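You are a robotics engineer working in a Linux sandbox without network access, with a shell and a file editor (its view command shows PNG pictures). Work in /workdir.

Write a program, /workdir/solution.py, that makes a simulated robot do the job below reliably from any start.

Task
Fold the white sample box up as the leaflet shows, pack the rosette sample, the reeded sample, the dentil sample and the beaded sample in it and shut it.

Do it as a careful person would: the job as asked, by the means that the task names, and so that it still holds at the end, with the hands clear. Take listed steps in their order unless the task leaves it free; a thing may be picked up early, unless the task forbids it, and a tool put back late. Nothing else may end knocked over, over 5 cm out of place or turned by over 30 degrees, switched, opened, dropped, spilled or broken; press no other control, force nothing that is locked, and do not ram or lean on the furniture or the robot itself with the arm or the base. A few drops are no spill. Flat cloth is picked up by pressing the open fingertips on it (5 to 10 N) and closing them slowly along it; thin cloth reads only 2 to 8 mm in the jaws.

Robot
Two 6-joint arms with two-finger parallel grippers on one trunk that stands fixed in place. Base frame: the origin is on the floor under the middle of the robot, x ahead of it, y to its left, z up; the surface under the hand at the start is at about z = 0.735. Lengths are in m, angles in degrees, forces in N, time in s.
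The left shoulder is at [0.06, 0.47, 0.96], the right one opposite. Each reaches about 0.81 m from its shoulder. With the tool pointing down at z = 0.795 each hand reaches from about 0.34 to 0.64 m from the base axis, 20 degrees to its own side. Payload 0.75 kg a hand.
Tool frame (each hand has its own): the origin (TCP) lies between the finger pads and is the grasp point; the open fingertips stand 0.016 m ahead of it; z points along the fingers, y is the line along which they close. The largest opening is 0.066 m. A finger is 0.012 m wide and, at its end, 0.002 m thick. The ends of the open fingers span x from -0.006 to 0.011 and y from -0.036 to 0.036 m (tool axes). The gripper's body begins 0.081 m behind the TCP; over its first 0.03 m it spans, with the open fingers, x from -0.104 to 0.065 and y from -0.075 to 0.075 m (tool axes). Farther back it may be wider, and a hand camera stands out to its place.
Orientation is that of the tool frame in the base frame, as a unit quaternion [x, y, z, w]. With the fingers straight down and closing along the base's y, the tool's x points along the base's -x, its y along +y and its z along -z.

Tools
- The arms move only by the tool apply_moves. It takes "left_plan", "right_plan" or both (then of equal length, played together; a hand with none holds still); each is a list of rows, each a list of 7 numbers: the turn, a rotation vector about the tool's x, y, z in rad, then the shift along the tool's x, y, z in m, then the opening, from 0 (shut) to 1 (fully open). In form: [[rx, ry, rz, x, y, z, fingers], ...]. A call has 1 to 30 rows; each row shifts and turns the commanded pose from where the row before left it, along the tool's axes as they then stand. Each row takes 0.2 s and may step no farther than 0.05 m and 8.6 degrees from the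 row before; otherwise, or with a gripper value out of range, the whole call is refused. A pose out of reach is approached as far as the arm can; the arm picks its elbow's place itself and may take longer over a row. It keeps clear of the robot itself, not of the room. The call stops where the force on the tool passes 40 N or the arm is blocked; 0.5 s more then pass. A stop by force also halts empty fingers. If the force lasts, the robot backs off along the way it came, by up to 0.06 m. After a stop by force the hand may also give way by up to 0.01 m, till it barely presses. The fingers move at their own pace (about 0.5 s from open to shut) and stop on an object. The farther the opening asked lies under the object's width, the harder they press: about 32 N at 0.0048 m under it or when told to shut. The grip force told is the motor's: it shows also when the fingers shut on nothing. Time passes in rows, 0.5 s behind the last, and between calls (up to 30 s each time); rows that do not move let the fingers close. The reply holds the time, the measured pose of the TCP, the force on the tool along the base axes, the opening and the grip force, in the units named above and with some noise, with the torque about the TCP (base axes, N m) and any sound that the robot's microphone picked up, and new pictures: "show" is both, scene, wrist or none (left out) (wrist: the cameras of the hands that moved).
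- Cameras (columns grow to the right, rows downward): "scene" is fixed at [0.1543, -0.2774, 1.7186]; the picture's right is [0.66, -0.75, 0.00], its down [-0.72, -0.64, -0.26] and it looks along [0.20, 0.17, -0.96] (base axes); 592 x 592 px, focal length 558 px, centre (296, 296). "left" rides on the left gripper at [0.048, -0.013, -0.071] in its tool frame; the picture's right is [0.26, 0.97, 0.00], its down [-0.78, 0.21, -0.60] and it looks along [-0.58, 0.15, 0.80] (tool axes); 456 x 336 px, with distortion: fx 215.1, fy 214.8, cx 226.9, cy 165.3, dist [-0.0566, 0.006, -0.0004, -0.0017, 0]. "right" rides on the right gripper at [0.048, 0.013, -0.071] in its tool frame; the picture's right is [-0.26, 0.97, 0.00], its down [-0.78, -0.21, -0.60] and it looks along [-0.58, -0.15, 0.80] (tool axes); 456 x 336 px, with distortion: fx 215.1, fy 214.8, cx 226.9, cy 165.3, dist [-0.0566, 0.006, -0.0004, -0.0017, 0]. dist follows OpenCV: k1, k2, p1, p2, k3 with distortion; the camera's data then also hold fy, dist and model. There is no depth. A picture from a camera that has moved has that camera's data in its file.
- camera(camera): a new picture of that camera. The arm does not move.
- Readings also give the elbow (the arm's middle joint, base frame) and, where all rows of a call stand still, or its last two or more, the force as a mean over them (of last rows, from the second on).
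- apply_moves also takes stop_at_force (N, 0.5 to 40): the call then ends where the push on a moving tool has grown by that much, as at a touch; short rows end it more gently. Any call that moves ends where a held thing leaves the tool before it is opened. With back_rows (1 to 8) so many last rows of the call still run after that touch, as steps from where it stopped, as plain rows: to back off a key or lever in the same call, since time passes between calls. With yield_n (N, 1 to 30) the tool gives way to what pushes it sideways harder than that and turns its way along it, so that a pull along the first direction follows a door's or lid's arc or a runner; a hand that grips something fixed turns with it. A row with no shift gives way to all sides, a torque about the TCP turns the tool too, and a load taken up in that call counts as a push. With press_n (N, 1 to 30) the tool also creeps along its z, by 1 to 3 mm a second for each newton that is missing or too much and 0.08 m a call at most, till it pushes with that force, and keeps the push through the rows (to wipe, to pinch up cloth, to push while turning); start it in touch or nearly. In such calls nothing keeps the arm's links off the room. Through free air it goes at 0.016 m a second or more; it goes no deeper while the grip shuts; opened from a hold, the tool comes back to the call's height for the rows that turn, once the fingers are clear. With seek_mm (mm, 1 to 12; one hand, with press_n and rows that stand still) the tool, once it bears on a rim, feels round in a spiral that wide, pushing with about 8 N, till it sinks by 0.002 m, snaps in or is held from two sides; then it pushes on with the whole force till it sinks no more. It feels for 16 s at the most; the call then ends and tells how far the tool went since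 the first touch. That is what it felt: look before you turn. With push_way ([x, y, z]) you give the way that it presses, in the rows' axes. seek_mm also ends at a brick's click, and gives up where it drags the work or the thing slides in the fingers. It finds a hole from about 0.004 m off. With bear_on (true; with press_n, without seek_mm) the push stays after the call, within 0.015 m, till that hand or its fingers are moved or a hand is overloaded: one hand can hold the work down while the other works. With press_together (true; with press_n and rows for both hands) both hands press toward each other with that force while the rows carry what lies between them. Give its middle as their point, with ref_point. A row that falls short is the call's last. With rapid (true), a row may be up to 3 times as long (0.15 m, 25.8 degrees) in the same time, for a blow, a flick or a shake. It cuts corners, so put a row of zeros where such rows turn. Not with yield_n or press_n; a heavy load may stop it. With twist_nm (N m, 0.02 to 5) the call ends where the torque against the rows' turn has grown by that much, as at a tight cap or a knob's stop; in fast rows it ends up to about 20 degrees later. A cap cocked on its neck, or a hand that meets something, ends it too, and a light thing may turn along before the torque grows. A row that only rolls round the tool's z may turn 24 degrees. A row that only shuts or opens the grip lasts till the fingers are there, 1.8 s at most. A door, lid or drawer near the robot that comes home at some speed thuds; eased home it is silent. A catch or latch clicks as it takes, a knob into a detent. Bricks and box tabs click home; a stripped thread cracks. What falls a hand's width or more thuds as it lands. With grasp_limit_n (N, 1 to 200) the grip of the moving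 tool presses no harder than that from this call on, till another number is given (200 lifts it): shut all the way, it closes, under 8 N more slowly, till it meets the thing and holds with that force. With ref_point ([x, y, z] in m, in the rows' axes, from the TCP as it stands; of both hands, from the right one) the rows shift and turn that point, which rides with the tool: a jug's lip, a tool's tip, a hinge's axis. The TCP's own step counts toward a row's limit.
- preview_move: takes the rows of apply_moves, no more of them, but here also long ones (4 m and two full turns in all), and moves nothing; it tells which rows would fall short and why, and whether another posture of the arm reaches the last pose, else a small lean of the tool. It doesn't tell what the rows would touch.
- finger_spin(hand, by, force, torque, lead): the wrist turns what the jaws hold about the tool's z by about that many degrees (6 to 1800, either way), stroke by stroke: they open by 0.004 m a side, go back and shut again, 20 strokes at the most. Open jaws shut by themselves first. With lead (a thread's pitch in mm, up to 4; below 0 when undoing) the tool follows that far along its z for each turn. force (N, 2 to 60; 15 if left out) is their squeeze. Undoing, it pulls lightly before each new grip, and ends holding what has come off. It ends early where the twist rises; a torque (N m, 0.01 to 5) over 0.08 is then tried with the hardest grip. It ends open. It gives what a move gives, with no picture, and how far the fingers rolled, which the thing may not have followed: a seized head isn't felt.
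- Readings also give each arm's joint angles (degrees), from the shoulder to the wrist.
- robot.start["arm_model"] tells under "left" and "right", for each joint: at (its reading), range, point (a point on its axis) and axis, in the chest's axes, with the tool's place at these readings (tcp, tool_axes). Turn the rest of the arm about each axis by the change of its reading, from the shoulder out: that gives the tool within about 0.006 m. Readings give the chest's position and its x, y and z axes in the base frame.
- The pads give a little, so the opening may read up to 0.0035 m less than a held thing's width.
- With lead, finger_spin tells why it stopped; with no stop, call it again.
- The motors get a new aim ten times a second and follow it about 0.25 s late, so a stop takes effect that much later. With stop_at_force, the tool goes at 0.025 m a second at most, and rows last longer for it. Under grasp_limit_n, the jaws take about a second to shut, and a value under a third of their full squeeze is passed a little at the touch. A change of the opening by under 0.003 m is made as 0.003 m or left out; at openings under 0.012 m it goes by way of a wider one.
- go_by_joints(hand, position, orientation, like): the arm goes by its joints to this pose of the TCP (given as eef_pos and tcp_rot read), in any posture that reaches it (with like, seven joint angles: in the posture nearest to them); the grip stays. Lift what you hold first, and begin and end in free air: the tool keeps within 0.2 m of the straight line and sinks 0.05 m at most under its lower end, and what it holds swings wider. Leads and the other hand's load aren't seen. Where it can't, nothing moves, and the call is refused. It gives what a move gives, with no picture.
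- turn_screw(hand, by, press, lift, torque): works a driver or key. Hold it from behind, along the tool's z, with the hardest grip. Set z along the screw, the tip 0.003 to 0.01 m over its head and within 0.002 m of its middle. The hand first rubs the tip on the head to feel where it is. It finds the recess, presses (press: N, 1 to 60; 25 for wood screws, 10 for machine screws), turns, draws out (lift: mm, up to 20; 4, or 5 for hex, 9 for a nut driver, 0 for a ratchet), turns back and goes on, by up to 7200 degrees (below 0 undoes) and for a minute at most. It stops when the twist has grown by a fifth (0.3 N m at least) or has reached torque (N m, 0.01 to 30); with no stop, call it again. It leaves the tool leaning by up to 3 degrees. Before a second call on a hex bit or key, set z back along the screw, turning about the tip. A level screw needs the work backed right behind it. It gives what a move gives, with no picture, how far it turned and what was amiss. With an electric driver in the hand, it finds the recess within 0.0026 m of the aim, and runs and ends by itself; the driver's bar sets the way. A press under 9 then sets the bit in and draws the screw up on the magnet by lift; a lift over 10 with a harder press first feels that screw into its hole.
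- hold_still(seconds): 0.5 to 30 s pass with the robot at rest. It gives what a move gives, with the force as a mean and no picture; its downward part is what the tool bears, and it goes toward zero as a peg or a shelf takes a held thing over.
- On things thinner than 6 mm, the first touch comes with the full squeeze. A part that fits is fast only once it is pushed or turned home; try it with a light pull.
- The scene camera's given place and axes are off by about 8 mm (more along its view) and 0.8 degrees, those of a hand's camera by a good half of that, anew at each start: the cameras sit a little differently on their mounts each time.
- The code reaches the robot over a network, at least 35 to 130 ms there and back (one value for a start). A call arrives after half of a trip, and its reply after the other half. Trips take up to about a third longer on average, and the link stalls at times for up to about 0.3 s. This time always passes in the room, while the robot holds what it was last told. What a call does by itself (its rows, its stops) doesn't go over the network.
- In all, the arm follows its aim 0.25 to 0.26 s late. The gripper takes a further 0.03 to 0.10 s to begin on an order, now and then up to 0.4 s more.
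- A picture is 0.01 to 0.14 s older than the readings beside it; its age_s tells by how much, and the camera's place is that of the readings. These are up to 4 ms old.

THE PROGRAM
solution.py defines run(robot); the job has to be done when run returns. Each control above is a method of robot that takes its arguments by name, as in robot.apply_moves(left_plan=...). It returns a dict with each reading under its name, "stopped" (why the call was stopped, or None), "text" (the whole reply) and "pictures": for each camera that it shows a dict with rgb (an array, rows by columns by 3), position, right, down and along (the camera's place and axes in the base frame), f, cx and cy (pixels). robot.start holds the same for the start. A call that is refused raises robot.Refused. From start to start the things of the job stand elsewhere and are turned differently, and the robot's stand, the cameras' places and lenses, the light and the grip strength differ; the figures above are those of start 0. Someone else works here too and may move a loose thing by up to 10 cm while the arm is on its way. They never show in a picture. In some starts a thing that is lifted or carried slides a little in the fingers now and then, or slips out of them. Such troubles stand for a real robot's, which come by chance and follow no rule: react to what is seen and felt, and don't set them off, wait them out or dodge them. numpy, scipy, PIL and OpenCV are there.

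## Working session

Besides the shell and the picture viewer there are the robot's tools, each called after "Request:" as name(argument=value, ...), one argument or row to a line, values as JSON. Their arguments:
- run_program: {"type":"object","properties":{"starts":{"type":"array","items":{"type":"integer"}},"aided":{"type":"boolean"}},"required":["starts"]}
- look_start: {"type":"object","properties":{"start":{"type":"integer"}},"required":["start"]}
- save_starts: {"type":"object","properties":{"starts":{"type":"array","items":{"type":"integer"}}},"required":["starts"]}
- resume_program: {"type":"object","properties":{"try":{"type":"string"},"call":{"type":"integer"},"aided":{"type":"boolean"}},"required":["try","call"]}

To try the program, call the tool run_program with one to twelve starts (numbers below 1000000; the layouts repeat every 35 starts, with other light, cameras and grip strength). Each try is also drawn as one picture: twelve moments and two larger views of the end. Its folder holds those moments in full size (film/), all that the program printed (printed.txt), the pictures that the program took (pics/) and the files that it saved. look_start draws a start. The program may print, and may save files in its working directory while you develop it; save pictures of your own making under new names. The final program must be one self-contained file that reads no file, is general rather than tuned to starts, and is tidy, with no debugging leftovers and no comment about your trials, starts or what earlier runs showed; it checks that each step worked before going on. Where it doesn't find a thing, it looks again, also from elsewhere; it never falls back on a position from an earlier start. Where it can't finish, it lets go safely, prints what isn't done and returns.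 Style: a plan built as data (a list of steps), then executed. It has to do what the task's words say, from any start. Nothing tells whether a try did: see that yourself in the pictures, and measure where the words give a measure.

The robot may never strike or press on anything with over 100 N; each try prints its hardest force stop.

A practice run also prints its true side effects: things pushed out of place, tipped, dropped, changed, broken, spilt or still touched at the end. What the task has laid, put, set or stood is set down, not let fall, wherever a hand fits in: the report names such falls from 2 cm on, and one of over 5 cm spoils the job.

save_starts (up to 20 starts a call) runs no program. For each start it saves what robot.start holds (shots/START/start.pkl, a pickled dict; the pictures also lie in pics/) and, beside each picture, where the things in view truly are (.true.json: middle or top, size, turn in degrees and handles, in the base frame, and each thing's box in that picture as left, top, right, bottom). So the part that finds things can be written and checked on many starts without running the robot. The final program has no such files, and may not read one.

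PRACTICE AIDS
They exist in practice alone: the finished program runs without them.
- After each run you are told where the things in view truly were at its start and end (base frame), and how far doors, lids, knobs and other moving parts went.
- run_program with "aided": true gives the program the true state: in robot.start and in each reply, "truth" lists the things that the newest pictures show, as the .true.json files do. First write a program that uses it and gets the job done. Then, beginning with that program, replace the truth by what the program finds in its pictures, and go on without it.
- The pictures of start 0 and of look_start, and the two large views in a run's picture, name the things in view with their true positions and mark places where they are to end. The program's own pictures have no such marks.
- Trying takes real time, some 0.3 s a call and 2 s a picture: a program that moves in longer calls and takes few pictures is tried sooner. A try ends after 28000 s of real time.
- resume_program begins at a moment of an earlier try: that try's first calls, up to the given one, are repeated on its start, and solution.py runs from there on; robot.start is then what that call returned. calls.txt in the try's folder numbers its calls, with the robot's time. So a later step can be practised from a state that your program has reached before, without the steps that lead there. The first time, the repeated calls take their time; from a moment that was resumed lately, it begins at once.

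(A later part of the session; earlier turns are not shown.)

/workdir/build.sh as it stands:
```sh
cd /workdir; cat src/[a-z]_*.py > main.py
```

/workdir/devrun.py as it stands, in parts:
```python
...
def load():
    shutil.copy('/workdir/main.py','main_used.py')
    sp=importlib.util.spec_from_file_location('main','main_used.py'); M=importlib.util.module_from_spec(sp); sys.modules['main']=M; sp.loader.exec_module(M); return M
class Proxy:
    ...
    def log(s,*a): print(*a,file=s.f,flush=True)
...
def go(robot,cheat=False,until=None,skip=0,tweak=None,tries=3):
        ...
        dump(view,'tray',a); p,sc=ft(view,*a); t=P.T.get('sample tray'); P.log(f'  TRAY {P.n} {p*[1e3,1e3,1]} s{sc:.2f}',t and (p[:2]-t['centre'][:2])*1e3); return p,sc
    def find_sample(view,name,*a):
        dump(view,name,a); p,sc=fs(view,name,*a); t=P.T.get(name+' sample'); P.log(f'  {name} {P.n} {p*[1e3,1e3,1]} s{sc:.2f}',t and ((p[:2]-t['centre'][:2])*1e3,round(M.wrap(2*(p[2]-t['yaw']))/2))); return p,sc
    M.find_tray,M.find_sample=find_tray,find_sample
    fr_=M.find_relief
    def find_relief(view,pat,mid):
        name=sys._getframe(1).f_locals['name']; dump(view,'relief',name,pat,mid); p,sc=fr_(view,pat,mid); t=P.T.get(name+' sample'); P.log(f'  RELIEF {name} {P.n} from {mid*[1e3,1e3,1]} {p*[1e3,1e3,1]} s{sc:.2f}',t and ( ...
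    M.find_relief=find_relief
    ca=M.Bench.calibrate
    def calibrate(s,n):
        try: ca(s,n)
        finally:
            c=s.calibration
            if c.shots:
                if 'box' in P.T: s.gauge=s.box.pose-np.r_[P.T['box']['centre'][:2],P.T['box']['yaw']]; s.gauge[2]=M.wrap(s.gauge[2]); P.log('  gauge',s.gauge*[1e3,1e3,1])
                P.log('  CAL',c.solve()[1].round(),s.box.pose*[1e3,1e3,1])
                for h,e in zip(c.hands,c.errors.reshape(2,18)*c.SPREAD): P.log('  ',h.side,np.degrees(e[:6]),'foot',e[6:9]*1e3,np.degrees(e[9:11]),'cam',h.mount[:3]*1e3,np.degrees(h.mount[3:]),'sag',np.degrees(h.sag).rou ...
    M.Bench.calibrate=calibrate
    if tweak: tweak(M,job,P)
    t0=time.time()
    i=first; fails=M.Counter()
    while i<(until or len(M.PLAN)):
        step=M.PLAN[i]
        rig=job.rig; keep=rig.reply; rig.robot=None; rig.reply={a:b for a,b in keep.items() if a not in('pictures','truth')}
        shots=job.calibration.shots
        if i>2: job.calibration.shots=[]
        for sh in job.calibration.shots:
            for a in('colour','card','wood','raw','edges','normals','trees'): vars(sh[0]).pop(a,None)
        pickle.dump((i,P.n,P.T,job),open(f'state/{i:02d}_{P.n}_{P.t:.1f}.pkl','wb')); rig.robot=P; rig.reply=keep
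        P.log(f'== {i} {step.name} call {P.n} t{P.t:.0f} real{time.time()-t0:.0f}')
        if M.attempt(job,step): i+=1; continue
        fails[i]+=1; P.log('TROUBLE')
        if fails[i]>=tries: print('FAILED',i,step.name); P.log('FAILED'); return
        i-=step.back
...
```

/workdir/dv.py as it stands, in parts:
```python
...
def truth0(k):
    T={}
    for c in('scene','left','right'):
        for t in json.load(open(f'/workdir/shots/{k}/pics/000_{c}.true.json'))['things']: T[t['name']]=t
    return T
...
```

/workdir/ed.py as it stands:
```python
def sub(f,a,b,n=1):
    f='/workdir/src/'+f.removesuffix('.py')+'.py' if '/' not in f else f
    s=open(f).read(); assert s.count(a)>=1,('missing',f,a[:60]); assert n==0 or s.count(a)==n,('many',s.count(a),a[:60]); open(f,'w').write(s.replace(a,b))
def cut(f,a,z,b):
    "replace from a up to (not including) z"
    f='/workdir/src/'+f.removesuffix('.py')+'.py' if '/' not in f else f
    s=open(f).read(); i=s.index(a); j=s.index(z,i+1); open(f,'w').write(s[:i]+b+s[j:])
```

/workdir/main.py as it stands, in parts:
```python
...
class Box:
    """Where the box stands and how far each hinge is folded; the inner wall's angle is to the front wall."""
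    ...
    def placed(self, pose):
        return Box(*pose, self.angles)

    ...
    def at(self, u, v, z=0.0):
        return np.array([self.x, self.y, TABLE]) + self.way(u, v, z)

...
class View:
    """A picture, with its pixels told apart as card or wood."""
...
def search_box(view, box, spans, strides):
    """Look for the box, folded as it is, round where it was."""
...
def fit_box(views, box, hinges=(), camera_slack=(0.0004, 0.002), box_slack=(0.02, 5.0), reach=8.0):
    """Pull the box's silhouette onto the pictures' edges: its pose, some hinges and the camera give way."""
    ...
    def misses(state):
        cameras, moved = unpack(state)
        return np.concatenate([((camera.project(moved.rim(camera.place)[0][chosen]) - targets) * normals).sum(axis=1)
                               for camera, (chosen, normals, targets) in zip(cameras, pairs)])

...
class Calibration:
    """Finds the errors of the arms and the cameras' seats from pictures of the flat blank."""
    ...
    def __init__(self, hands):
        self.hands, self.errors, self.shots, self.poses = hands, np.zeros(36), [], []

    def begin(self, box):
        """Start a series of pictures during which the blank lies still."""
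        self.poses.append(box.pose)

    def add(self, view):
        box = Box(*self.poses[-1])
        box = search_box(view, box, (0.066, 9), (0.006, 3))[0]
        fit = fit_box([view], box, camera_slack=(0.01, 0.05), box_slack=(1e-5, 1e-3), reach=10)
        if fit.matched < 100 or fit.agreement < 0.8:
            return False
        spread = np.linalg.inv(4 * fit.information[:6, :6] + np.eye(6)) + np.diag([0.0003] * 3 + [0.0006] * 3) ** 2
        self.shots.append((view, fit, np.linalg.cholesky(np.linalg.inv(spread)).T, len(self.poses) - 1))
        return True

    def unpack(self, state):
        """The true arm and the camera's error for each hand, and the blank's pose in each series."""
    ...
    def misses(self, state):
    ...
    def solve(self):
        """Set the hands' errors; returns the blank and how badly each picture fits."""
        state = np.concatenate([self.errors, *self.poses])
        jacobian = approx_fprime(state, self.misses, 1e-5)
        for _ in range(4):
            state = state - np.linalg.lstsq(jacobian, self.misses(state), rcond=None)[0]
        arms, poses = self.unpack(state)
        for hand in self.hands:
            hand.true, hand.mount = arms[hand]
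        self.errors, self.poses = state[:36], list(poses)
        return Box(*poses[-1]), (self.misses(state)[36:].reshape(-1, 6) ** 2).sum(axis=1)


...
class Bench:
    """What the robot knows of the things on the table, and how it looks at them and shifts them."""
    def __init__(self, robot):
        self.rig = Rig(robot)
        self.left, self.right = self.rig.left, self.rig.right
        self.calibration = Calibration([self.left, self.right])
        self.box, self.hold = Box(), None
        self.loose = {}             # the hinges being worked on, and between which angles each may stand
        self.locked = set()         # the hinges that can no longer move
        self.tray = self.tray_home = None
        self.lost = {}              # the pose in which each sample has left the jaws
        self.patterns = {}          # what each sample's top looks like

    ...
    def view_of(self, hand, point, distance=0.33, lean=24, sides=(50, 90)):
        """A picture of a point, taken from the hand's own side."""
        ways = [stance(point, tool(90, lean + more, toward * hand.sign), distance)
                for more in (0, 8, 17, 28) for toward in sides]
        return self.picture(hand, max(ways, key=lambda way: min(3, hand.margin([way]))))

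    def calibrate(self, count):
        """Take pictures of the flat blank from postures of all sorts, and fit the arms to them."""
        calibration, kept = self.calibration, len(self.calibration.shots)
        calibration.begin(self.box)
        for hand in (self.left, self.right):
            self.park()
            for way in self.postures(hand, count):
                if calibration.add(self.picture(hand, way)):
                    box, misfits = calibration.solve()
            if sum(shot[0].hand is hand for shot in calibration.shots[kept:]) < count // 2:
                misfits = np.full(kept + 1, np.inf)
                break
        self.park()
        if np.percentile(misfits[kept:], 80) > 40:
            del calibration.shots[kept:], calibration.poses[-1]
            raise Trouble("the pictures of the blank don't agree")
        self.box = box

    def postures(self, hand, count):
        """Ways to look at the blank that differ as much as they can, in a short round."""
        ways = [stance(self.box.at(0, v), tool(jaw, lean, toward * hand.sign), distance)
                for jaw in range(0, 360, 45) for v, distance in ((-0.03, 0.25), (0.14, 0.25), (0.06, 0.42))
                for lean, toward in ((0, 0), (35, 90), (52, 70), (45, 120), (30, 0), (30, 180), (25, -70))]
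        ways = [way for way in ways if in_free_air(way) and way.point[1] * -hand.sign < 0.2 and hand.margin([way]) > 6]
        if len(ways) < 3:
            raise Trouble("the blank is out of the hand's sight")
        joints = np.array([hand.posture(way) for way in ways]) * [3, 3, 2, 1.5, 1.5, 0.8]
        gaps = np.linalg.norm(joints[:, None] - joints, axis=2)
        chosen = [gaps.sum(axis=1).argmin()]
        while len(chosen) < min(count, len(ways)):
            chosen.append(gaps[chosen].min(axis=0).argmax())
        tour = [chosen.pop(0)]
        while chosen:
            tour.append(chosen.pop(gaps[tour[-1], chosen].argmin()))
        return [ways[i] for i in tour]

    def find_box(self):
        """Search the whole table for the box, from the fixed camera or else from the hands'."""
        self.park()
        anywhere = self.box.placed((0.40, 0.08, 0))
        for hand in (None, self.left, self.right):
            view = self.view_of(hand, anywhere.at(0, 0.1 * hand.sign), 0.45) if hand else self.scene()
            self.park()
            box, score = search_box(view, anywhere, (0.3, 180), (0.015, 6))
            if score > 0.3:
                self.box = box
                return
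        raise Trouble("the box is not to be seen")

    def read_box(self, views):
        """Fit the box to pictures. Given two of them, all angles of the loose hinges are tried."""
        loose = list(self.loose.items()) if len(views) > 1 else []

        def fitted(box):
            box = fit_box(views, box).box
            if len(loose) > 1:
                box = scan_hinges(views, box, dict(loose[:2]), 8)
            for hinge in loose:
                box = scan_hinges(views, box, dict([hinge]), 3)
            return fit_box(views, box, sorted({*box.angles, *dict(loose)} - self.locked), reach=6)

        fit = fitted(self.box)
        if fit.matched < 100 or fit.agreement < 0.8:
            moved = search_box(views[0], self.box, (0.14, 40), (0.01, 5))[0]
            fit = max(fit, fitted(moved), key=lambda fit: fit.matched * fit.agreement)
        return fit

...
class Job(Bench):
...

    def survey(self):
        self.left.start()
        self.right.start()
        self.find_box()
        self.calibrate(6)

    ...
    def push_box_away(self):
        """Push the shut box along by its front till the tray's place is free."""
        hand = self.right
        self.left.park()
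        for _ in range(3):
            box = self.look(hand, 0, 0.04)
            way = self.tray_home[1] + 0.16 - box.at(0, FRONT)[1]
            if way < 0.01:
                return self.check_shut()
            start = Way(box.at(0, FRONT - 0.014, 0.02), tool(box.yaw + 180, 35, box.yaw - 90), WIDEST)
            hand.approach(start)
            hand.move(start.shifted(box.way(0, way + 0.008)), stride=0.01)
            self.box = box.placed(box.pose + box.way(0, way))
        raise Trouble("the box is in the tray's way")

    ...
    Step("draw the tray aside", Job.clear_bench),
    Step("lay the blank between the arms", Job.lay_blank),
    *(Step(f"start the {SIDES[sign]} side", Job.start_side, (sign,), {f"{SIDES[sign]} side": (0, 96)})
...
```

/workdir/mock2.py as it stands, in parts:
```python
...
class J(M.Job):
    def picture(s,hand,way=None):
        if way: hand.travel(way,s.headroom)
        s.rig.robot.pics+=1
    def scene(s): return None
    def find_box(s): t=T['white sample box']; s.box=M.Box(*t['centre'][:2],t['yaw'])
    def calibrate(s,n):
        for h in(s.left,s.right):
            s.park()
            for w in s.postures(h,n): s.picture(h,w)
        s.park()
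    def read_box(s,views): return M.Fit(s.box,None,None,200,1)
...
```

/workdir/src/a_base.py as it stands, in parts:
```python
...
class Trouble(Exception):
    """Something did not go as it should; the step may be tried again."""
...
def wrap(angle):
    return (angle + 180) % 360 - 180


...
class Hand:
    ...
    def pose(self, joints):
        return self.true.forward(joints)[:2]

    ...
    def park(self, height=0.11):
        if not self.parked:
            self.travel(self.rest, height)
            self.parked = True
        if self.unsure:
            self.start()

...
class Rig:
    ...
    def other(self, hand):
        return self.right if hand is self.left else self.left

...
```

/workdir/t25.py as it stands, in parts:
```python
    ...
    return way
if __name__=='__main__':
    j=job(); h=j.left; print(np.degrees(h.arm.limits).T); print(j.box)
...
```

View /tmp/s63.png

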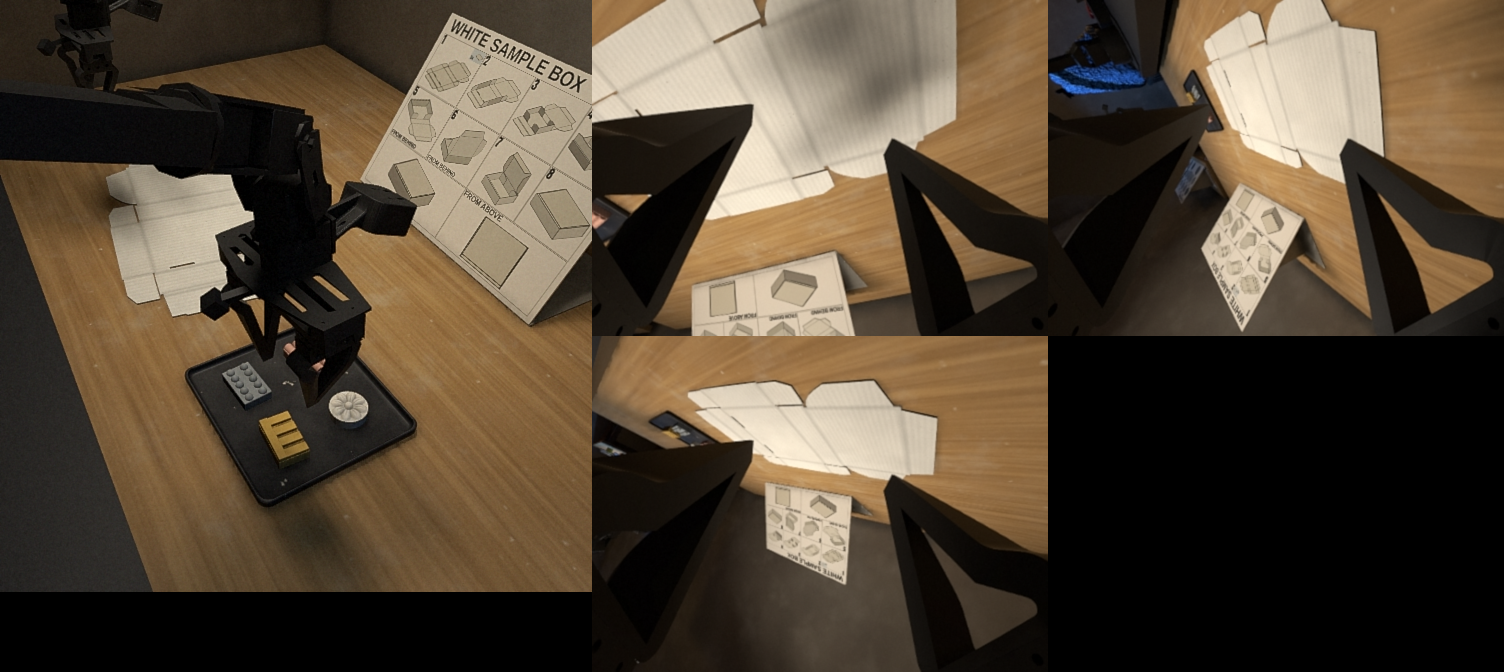

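```bash
cd /workdir; cat > t28.py <<'E'
from dv import *
import os,re
from PIL import Image
def pic(f):
    d=json.load(open(f.replace('.png','.json'))); d=d.get('camera',d) if isinstance(d.get('camera'),dict) else d
    d['rgb']=np.array(Image.open(f).convert('RGB')); return d
if __name__=='__main__':
  for f in sorted(glob.glob('runs/04[6-9]_*/pics/003_scene.png')+glob.glob('runs/05[2-9]_*/pics/003_scene.png')):
    k=int(f.split('start')[1].split('/')[0]); t=truth0(k%35).get('white sample box')
    v=M.View(pic(f)); box,score=M.search_box(v,M.Box(.4,.08,0),(.3,180),(.015,6)); fit=M.fit_box([v],box,camera_slack=(.005,.01),box_slack=(.02,5),reach=14)
    e=lambda b: t and np.round([*(b.pose[:2]-t['centre'][:2])*1e3,M.wrap(b.yaw-t['yaw'])])
    print(k,round(score,2),e(box),'|',fit.matched,round(fit.agreement,2),e(fit.box),flush=True)
E
cat runs/053_start63/pics/003_scene.json | head -c 600; echo; python3 t28.py
```

```text
{"position": [0.1625, -0.6238, 1.3214], "right": [0.8803, -0.4744, 0.0], "down": [-0.3113, -0.5776, -0.7546], "along": [0.358, 0.6643, -0.6562], "f": 634.1, "cx": 296.0, "cy": 296.0, "age_s": 0.068}
37 0.39 [-11.  10.   1.] | 211 0.99 [-7.  3.  0.]
38 0.8 [-6. -3.  2.] | 401 0.94 [-9. -7. -1.]
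39 0.78 [ 8. 13.  2.] | 413 0.86 [ 8.  4. -0.]
42 0.79 [ 2. 11. -1.] | 411 0.85 [-0.  9.  0.]
43 0.77 [ 2. 10.  0.] | 409 0.97 [-7.  7.  0.]
45 0.84 [13. 15. -2.] | 480 0.96 [ 9. -3. -1.]
46 0.69 [ 8. -5.  2.] | 381 0.8 [ 1. -9.  0.]
47 0.61 [12. -3. -3.] | 385 0.89 [ 7.  8. -0.]
38 0.8 [-6. -3.  2.] | 401 0.94 [-9. -7. -1.]
39 0.78 [ 8. 13.  2.] | 413 0.86 [ 8.  4. -0.]
48 0.63 [24. 15.  2.] | 328 0.87 [14.  4.  1.]
50 0.74 [-13.  -4.   3.] | 396 0.82 [-5. 12.  0.]
51 0.77 [12. -8. -1.] | 425 0.96 [ 7. 10.  0.]
52 0.74 [10. 13.  1.] | 391 0.98 [ 6.  4. -1.]
53 0.91 [5. 4. 2.] | 481 0.98 [ 2.  7. -0.]
54 0.76 [-2. 30.  2.] | 478 0.99 [-10.   8.   1.]
38 0.8 [-6. -3.  2.] | 402 0.94 [-9. -7. -1.]
48 0.63 [24. 15.  2.] | 331 0.87 [14.  4.  1.]
53 0.9 [5. 4. 2.] | 481 0.98 [ 2.  7. -0.]
54 0.76 [-2. 30.  2.] | 478 0.99 [-10.   8.   1.]
105 0.51 [-19. -45.  -1.] | 304 0.73 [-13.  -3.   1.]
106 0.67 [12. 13.  1.] | 356 0.78 [-4. -4.  0.]
107 0.67 [ 4. 10.  1.] | 329 0.96 [ 8. 15.  0.]
108 0.65 [ 9. -3. -4.] | 404 0.97 [ 1. -6. -1.]
109 0.76 [-22.  13.   2.] | 415 0.82 [-12.   0.   0.]
110 0.44 [ 3. -2.  1.] | 242 0.59 [ 4.  0. -0.]
55 0.66 [  5. -11.   0.] | 360 0.93 [5. 2. 1.]
56 0.61 [-9. -7. -2.] | 347 0.72 [-2. -5. -0.]
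57 0.62 [1. 9. 0.] | 326 0.65 [-7. -0.  0.]
58 0.7 [  1. -11.  -2.] | 382 0.85 [ 0. -5.  0.]
59 0.67 [13.  9.  2.] | 400 0.99 [ 9. -4. -0.]
60 0.48 [ 32. -68.  -1.] | 322 1.0 [ 30. -26.  -1.]
61 0.63 [-12.  24.  -1.] | 350 0.78 [-2. -2. -0.]
62 0.65 [  8. -26.  -2.] | 365 0.78 [  2. -23.   1.]
63 0.33 [ 13. 108. 177.] | 74 0.53 [ 14. 115. 177.]
64 0.7 [-7. -6.  0.] | 394 0.99 [  1. -15.   0.]
```

```bash
cd /workdir; python3 - <<'E'
from ed import *
sub('d_calib','''        self.hands, self.errors, self.shots, self.poses = hands, np.zeros(36), [], []
''','''        self.hands, self.errors, self.shots, self.poses = hands, np.zeros(36), [], []
        self.solve()
''')
sub('d_calib','''    def add(self, view):
''','''    def add(self, view):
        """Take a picture into the fit, if it shows the blank well."""
''')
sub('d_calib','''len(self.poses) - 1))
        return True
''','''len(self.poses) - 1))
        self.solve()
        return True
''')
sub('d_calib','''"""Set the hands' errors; returns the blank and how badly each picture fits."""''','''"""Set the hands' errors and the blank's poses; returns how badly each picture fits."""''')
sub('d_calib','''        return Box(*poses[-1]), (self.misses(state)[36:].reshape(-1, 6) ** 2).sum(axis=1)''','''        return (self.misses(state)[36:].reshape(-1, 6) ** 2).sum(axis=1)''')
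sub('e_job','''        self.calibration = Calibration([self.left, self.right])
        self.box, self.hold = Box(), None
''','''        self.eyes = [None, self.left, self.right]       # whose camera to search with next; None is the fixed one
        self.box, self.hold, self.calibration = Box(), None, None
''')
cut('e_job','''    def calibrate(self, count):''','''    def postures(self''','''    def calibrate(self, count):
        """Take pictures of the flat blank from postures of all sorts, and fit the arms to them."""
        calibration, earlier = self.calibration, len(self.calibration.shots)
        calibration.begin(self.box)
        for hand in (self.left, self.right):
            self.park()
            if sum(calibration.add(self.picture(hand, way)) for way in self.postures(hand, count)) < count // 2:
                raise Trouble("the blank is not where it seemed to be")
        self.park()
        if np.percentile(calibration.solve()[earlier:], 80) > 40:
            raise Trouble("the pictures of the blank don't agree")
        self.box = Box(*calibration.poses[-1])

''')
cut('e_job','''    def find_box(self):''','''    def read_box(self''','''    def find_box(self):
        """Search the whole table for the box, with one camera after the other."""
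        self.park()
        anywhere = self.box.placed((0.40, 0.08, 0))
        for _ in range(3):
            hand = self.eyes.pop(0)
            self.eyes.append(hand)
            view = self.view_of(hand, anywhere.at(0, 0.1 * hand.sign), 0.45) if hand else self.scene()
            self.park()
            box = search_box(view, anywhere, (0.3, 180), (0.015, 6))[0]
            fit = fit_box([view], box, camera_slack=(0.005, 0.01), reach=14)
            if fit.matched * fit.agreement > 110:
                self.box = fit.box
                return
        raise Trouble("the box is not to be seen")

''')
sub('f_fold','''    def survey(self):
''','''    def survey(self):
        self.calibration = Calibration([self.left, self.right])
''')
sub('f_fold','''Job.lay_blank),''','''Job.lay_blank, back=2),''')
sub('f_fold','FRONT - 0.014, 0.02)','FRONT - 0.026, 0.02)')
sub('f_fold','way + 0.008)','way + 0.02)')
sub('./devrun.py','c.solve()[1].round()','c.solve().round()')
sub('./devrun.py','''        shots=job.calibration.shots
''','''        job.calibration=job.calibration or M.Calibration([job.left,job.right])
''')
sub('./devrun.py','''    ca=M.Bench.calibrate
''','''    fb=M.Bench.find_box
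    def find_box(s):
        fb(s); t=P.T.get('box'); P.log('  FIND',[h and h.side for h in s.eyes],s.box.pose*[1e3,1e3,1],t and (t['centre'],t['yaw']))
    M.Bench.find_box=find_box
    ca=M.Bench.calibrate
''')
E
sh build.sh; python3 mock2.py 1 3
for k in 55 56 57 58 59 60 61 62 64; do echo "--- $k"; f=runs/053_start$k/log.txt; grep -E 'TROUBLE|STOP|short|FAILED' $f | sed -E 's/ (ros|ree|den|bea)=[^ ]*//g' | cut -c1-210; echo "pinch $(grep -c 'pinch_up>travel' $f) twist $(grep -c 'twist>together' $f) carry $(grep -c 'carry>grip>travel' $f) roll $(grep -c 'roll_panel>grip>travel' $f) tabs $(grep -c 'press_tabs>press>travel' $f) BAD $(grep -c BAD $f) clicks $(grep -o 'heard.*' $f | cut -c1-60| tr '\n' ' ')"; grep CAL $f | cut -c1-150; done
```

```text
1 calls 64 pics 30 t 196
--- 55
549 park>travel>lift:386 L e[ 2.6 -0.1 -5.9] F[ 0  0 -8] op0.0/24 | fw=89 wt=87 @=0.353,-0.008,1 left hand out of reach, approached as far as the arm can: row 3 (row 3: the arm would meet the other arm; short b
pinch 5 twist 4 carry 2 roll 8 tabs 2 BAD 4 clicks heard: click, click 
  CAL [1. 1. 1. 1. 0. 0. 6. 0. 0. 0. 1. 1.] [365.2 243.3 144.4]
  CAL [0. 0. 1. 1. 0. 0. 9. 2. 1. 2. 1. 2. 0. 0. 0. 1. 1. 1. 2. 1. 1. 0. 0.] [325.8  48.5 265.8]
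--- 56
441 roll_front:1427 R e[-0.  -0.7  0.6] F[-1  0  1] op30.0/1 | ls=87 rs=87 fw=87 lfe=89 wt=25 iw=110 rfe=89 @=0.357,-0.008,0 STOP stopped in row 12 (right hand): the held thing left the tool; the commanded pose
pinch 5 twist 1 carry 2 roll 8 tabs 3 BAD 3 clicks heard: click, click 
  CAL [0. 0. 0. 1. 0. 1. 0. 1. 0. 1. 0. 2.] [ 319.1  192.7 -100.1]
  CAL [0. 0. 1. 1. 1. 1. 1. 0. 1. 1. 1. 2. 0. 0. 1. 2. 1. 0. 0. 0. 1. 2. 1. 1.] [318.7  38.8 -87.8]
--- 57
790 push_box_away>approach>settle:342 R e[ 9.5 11.3 22.8] F[-1 -1  1] op65.5/0 | @=0.353,-0.055,0 STOP stopped in row 1 (right hand): the force on the tool passed its limit at 40 N (the readings are from after 
TROUBLE
pinch 5 twist 1 carry 2 roll 8 tabs 2 BAD 5 clicks heard: click, click 
  CAL [0. 0. 0. 0. 0. 0. 1. 2. 1. 1. 1. 0.] [294.2 193.2 -96. ]
  CAL [2. 2. 1. 1. 1. 0. 1. 1. 1. 3. 3. 1. 1. 2. 2. 2. 1. 1. 0. 1. 2. 2. 1. 1.] [323.2  38.1 -90.8]
--- 58
444 roll_front:1427 R e[ 1.9 -1.1  1.8] F[-1 -2  1] op19.9/3 | fw=89 wt=97 iw=59 STOP stopped in row 12 (right hand): the held thing left the tool; the commanded pose is now the measured one
445 roll_front:1427 L e[ 1.2 -1.4  1.2] F[-1  0  2] op0.0/0 R e[ 2.3 -1.6  1.8] F[-5 -7  0] op17.9/18 | wt=96 iw=62 @=0.360,-0.005,0 STOP stopped in row 1 (right hand): the held thing left the tool; the command
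pinch 5 twist 1 carry 2 roll 8 tabs 2 BAD 5 clicks heard: click, click 
  CAL [ 1.  1.  1.  1.  1.  0. 20. 10. 18.  5.  7.] [366.5 235.3 -46.4]
  CAL [ 2.  1.  1.  3.  2.  2. 72.  2. 24. 15.  4.  0.  2.  3.  1.  2.  2.  4.  6.  4. 11.  9. 12.] [321.2  34.7 -92.4]
--- 59
446 roll_front:1427 R e[1.1 0.2 3.4] F[2 3 3] op22.2/1 | fw=89 iw=130 lfe=90 ls=89 rfe=90 rs=89 @=0.361,-0.003,0 STOP stopped in row 9 (right hand): the held thing left the tool; the commanded pose is now the m
pinch 4 twist 2 carry 2 roll 8 tabs 2 BAD 5 clicks heard: click, click 
  CAL [ 1. 17. 18. 31.  8.  4.  1.  1.  1.  1.  2.  2.] [365.   86.6 -25.8]
  CAL [ 2. 11. 28. 35.  5.  6.  3.  2.  1.  1.  1.  3.  1.  2.  5.  5.  2.  1.  0.  2.  1.  1.  2.  1.] [325.6  36.9 -93.7]
--- 60
pinch 4 twist 2 carry 2 roll 8 tabs 2 BAD 4 clicks heard: click, click 
  CAL [1. 0. 1. 1. 0. 1. 1. 1. 1. 1. 1. 0.] [367.9  44.1 -10.7]
  CAL [2. 1. 2. 2. 1. 1. 3. 4. 1. 2. 1. 1. 2. 2. 2. 3. 1. 1. 2. 2. 3. 2. 3. 2.] [323.8  31.8 -91. ]
--- 61
pinch 5 twist 1 carry 2 roll 8 tabs 2 BAD 4 clicks heard: click, click 
  CAL [1. 1. 0. 0. 1. 1. 3. 1. 0. 0. 0. 1.] [323.2  69.  -53.7]
  CAL [2. 1. 0. 1. 1. 1. 4. 2. 1. 1. 1. 1. 1. 1. 2. 1. 3. 1. 1. 2. 6. 1. 3. 1.] [330.8  27.6 -87.3]
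--- 62
390 roll_front:1427 R e[ 0.1 -0.8  0.1] F[-2 -1  1] op30.7/3 | ls=89 rs=89 fw=84 lfe=89 wt=20 iw=115 rfe=89 STOP stopped in row 12 (right hand): the held thing left the tool; the commanded pose is now the measu
pinch 4 twist 0 carry 2 roll 8 tabs 2 BAD 5 clicks heard: click, click 
  CAL [ 0.  1.  1.  0.  1.  0. 18.  1.  1.  1.  1.  2.] [299.8 226.3 -87.1]
  CAL [ 1.  1.  0.  2.  3.  1. 24.  0.  0.  1.  1.  4.  1.  7.  3.  2.  3.  1.  1.  2.  0.  2.  1.  3.] [320.1  51.9 -88.8]
--- 64
pinch 5 twist 1 carry 2 roll 8 tabs 3 BAD 2 clicks heard: click, click 
  CAL [1. 1. 0. 2. 1. 4. 2. 1. 1. 0. 0. 1.] [ 358.   153.2 -125.9]
  CAL [1. 2. 1. 2. 2. 4. 2. 0. 1. 1. 1. 2. 1. 4. 2. 2. 0. 8. 1. 1. 1. 1. 1. 1.] [320.4  40.1 -85.1]
```

```bash
cd /workdir; cat build.sh; cat solution.py; cat devrun.py; wc -l main.py; awk 'length>120' main.py | head
```

```text
cd /workdir; cat src/[a-z]_*.py > main.py
import sys; sys.path.insert(0,'/workdir')
import devrun
def run(robot): devrun.go(robot,cheat=False)
"dev wrapper: logs, saves views and state, resumes"
import sys,os,glob,pickle,traceback,time,importlib.util,shutil,numpy as np
np.set_printoptions(precision=1,suppress=True,linewidth=200)
def load():
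    shutil.copy('/workdir/main.py','main_used.py')
    sp=importlib.util.spec_from_file_location('main','main_used.py'); M=importlib.util.module_from_spec(sp); sys.modules['main']=M; sp.loader.exec_module(M); return M
class Proxy:
    def __init__(s,r): s._r=r; s.start=r.start; s.Refused=r.Refused; s.n=0; s.T={}; s.fresh=set(); s.job=None; s.f=open('log.txt','w'); s.jf=open('joints.pkl','wb'); s.upd(r.start); s.last=''; s.t=r.start.get('time_s',0)
    def upd(s,o):
        s.fresh=set()
        for t in o.get('truth',[]): n=t['name'].replace('white sample box','').strip() or 'box'; s.T[n]=t; s.fresh.add(n)
    def log(s,*a): print(*a,file=s.f,flush=True)
    def truth(s):
        ab=lambda n:''.join(w[0] for w in n.split()); b=s.T.get('box')
        if not b: return ''
        now={ab(n):round(t['now']) for n,t in s.T.items() if 'now' in t}; now['@']=f"{b['centre'][0]:.3f},{b['centre'][1]:.3f},{b['yaw']:.0f}"+(f",t{b['tilt']}" if b['tilt'] else '')
        for n,t in s.T.items():
            if 'sample' in n: now[n[:3] if n[0]!='s' else 'tray']=f"{t['centre'][0]:.3f},{t['centre'][1]:.3f},{t['centre'][2]:.3f},{t['yaw']:.0f}"+(f",t{t['tilt']}" if t['tilt'] else '')
        old=s.last or {}; s.last=now
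        return ' '.join(f'{k}={v}' for k,v in now.items() if old.get(k,0)!=v)
    def __getattr__(s,name):
        def call(**kw):
            o=getattr(s._r,name)(**kw); s.n+=1; s.upd(o); s.t=o.get('time_s',s.t)
            if name!='camera':
                fr=[f for f in traceback.extract_stack() if f.filename.endswith('main_used.py') and f.name not in('play','send','after_stop','move','attempt','run','wait')]
                txt=f"{s.n} {'>'.join(f.name for f in fr[-3:])}:{fr[-1].lineno if fr else ''}"
                if s.job:
                    rig=s.job.rig; keep=rig.reply; rig.reply=o
                    for h in(rig.left,rig.right):
                        if h.side+'_plan' in kw: txt+=f" {h.side[0].upper()} e{(h.fingertip()-h.fingertip(h.aim))*1e3} F{np.round(h.reading('contact_force')).astype(int)} op{h.opening*1e3:.1f}/{h.reading('finger_force'):.0f}"
                    pickle.dump((s.n,[f.name for f in fr],[dict(side=h.side,moved=h.side+'_plan' in kw,aim=h.aim,drift=h.drift,sent=h.sent,q=h.joints(),force=h.force,F=h.reading('contact_force'),tip=h.tip) for h in(rig.left,rig.right)]),s.jf); s.jf.flush()
                    rig.reply=keep
                s.log(txt,'|',s.truth(),*(['STOP',o['stopped'][:110]] if o.get('stopped') else []),*[l[:260] for l in o['text'].split('\n') if 'heard' in l or 'short' in l])
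            return o
        return call
def unpickle(M,f):
    class H(tuple):
        def __new__(c,*a): return M.Hold(*(a[:3]+a[4:] if len(a)==6 else a))
    class U(pickle.Unpickler):
        def find_class(s,m,n): return H if n=='Hold' else super().find_class(m,n)
    return U(open(f,'rb')).load()
def go(robot,cheat=False,until=None,skip=0,tweak=None,tries=3):
    M=load(); P=Proxy(robot); os.makedirs('views',exist_ok=True); os.makedirs('state',exist_ok=True); first=0
    k=os.path.basename(os.getcwd()).split('start')[1].split('_')[0]
    if robot.start.get('time_s',0)>0:
        c=[f for f in sorted(glob.glob(f'/workdir/runs/*_start{k}/state/*.pkl')) if abs(float(f.split('_')[-1][:-4])-robot.start['time_s'])<2]; c.sort(key=lambda f:-round(abs(float(f.split('_')[-1][:-4])-robot.start['time_s']),1)); P.log(robot.start['time_s'],c)
        first,P.n,P.T,job=unpickle(M,c[-1]); job.rig.robot=P; P.log('restored',c[-1]); first+=skip
        for a,v in vars(M.Job(type('R',(),{'start':pickle.load(open(f'/workdir/shots/0/start.pkl','rb'))}))).items(): vars(job).setdefault(a,v)
    else: job=M.Job(P)
    P.job=job
    for h in(job.left,job.right): h.sent=M.Command(*h.sent[:2],h.order)
    if first>15 and not job.locked: job.locked=set(M.LOCKED); job.box=job.box.folded(M.LOCKED)
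    a=job.box.angles
    if 'wall top' in a: a['inner wall']+=a.pop('wall top')
    def truebox(b):
        t=P.T['box']; g=getattr(job,'gauge',np.zeros(3)); return M.Box(*(np.r_[t['centre'][:2],t['yaw']]+g),{**b.angles,**{n:x['now']+(P.T.get('wall top',{'now':0})['now'] if n=='inner wall' else 0) for n,x in P.T.items() if 'now' in x}})
    pic=M.Bench.picture; V=M.View.__init__
    def init(s,picture,hand=None): V(s,picture,hand); s.raw=picture
    M.View.__init__=init
    def dump(view,kind,*more):
        h=view.hand; pickle.dump((view.raw,h and (h.side,view.joints,h.true,h.mount),P.T,P.fresh,*more),open(f'views/{P.n:04d}_{kind}.pkl','wb'))
    rb=M.Bench.read_box
    def read_box(s,views):
        doubtful=s.loose if len(views)>1 else {}; dump(views[-1],'box',(s.box.pose,s.box.angles),doubtful,[(v.raw,(v.hand.side,v.joints,v.hand.true,v.hand.mount)) for v in views[:-1]]); fit=rb(s,views); b=fit.box
        txt=f"  SEE {P.n} n{fit.matched} a{fit.agreement:.2f} {b.x:.3f},{b.y:.3f},{b.yaw:.1f} "+' '.join(f'{n}={b[n]:.0f}' for n in doubtful)
        if 'box' in P.T:
            t=truebox(b); e=np.r_[(b.pose-t.pose)[:2]*1e3,M.wrap(b.yaw-t.yaw),[b[n]-t[n] for n in doubtful]]; txt+=f' err{e}'
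            if np.abs(e).max()>5 or fit.matched<60 or fit.agreement<.65:
                txt+=' BAD'
                if cheat: fit=fit._replace(box=M.Box(*t.pose,{**s.box.angles,**{n:t[n] for n in doubtful}}),matched=200,agreement=1)
        P.log(txt); return fit
    M.Bench.read_box=read_box
    ft,fs=M.find_tray,M.find_sample
    def find_tray(view,*a):
        dump(view,'tray',a); p,sc=ft(view,*a); t=P.T.get('sample tray'); P.log(f'  TRAY {P.n} {p*[1e3,1e3,1]} s{sc:.2f}',t and (p[:2]-t['centre'][:2])*1e3); return p,sc
    def find_sample(view,name,*a):
        dump(view,name,a); p,sc=fs(view,name,*a); t=P.T.get(name+' sample'); P.log(f'  {name} {P.n} {p*[1e3,1e3,1]} s{sc:.2f}',t and ((p[:2]-t['centre'][:2])*1e3,round(M.wrap(2*(p[2]-t['yaw']))/2))); return p,sc
    M.find_tray,M.find_sample=find_tray,find_sample
    fr_=M.find_relief
    def find_relief(view,pat,mid):
        name=sys._getframe(1).f_locals['name']; dump(view,'relief',name,pat,mid); p,sc=fr_(view,pat,mid); t=P.T.get(name+' sample'); P.log(f'  RELIEF {name} {P.n} from {mid*[1e3,1e3,1]} {p*[1e3,1e3,1]} s{sc:.2f}',t and ((p[:2]-t['centre'][:2])*1e3,round(M.wrap(2*(p[2]-t['yaw']))/2),t['tilt'])); return p,sc
    M.find_relief=find_relief
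    fb=M.Bench.find_box
    def find_box(s):
        fb(s); t=P.T.get('box'); P.log('  FIND',[h and h.side for h in s.eyes],s.box.pose*[1e3,1e3,1],t and (t['centre'],t['yaw']))
    M.Bench.find_box=find_box
    ca=M.Bench.calibrate
    def calibrate(s,n):
        try: ca(s,n)
        finally:
            c=s.calibration
            if c.shots:
                if 'box' in P.T: s.gauge=s.box.pose-np.r_[P.T['box']['centre'][:2],P.T['box']['yaw']]; s.gauge[2]=M.wrap(s.gauge[2]); P.log('  gauge',s.gauge*[1e3,1e3,1])
                P.log('  CAL',c.solve().round(),s.box.pose*[1e3,1e3,1])
                for h,e in zip(c.hands,c.errors.reshape(2,18)*c.SPREAD): P.log('  ',h.side,np.degrees(e[:6]),'foot',e[6:9]*1e3,np.degrees(e[9:11]),'cam',h.mount[:3]*1e3,np.degrees(h.mount[3:]),'sag',np.degrees(h.sag).round(2).tolist())
    M.Bench.calibrate=calibrate
    if tweak: tweak(M,job,P)
    t0=time.time()
    i=first; fails=M.Counter()
    while i<(until or len(M.PLAN)):
        step=M.PLAN[i]
        rig=job.rig; keep=rig.reply; rig.robot=None; rig.reply={a:b for a,b in keep.items() if a not in('pictures','truth')}
        job.calibration=job.calibration or M.Calibration([job.left,job.right])
        if i>2: job.calibration.shots=[]
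        for sh in job.calibration.shots:
            for a in('colour','card','wood','raw','edges','normals','trees'): vars(sh[0]).pop(a,None)
        pickle.dump((i,P.n,P.T,job),open(f'state/{i:02d}_{P.n}_{P.t:.1f}.pkl','wb')); rig.robot=P; rig.reply=keep
        P.log(f'== {i} {step.name} call {P.n} t{P.t:.0f} real{time.time()-t0:.0f}')
        if M.attempt(job,step): i+=1; continue
        fails[i]+=1; P.log('TROUBLE')
        if fails[i]>=tries: print('FAILED',i,step.name); P.log('FAILED'); return
        i-=step.back
    if until is None: job.park(); print('done')
    else:
        rig=job.rig; rig.robot=None; rig.reply={a:b for a,b in rig.reply.items() if a not in('pictures','truth')}; job.calibration.shots=[]
        pickle.dump((until,P.n,P.T,job),open(f'state/{until:02d}_{P.n}_{P.t:.1f}.pkl','wb'))
    P.log(f'== end call {P.n} t{P.t:.0f} real{time.time()-t0:.0f}')

def drop_test(M,job,P):
    "practice only: let each sample go once over the box, to try the recovery"
    mv=M.Hand.move; done=set()
    def move(s,*ways,**o):
        fr=sys._getframe(1)
        if fr.f_code.co_name=='pack' and len(ways)==2 and 'stride' not in o and o.get('free') and fr.f_locals['name'] not in done:
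            done.add(fr.f_locals['name']); mid=ways[1].shifted(job.box.way(0,[-.04,-.02,0,0][len(done)-1]))
            mv(s,ways[0],mid); mv(s,M.replace(mid,opening=.06,rows=1)); raise M.Slipped('test drop')
        return mv(s,*ways,**o)
    M.Hand.move=move
1789 main.py
```

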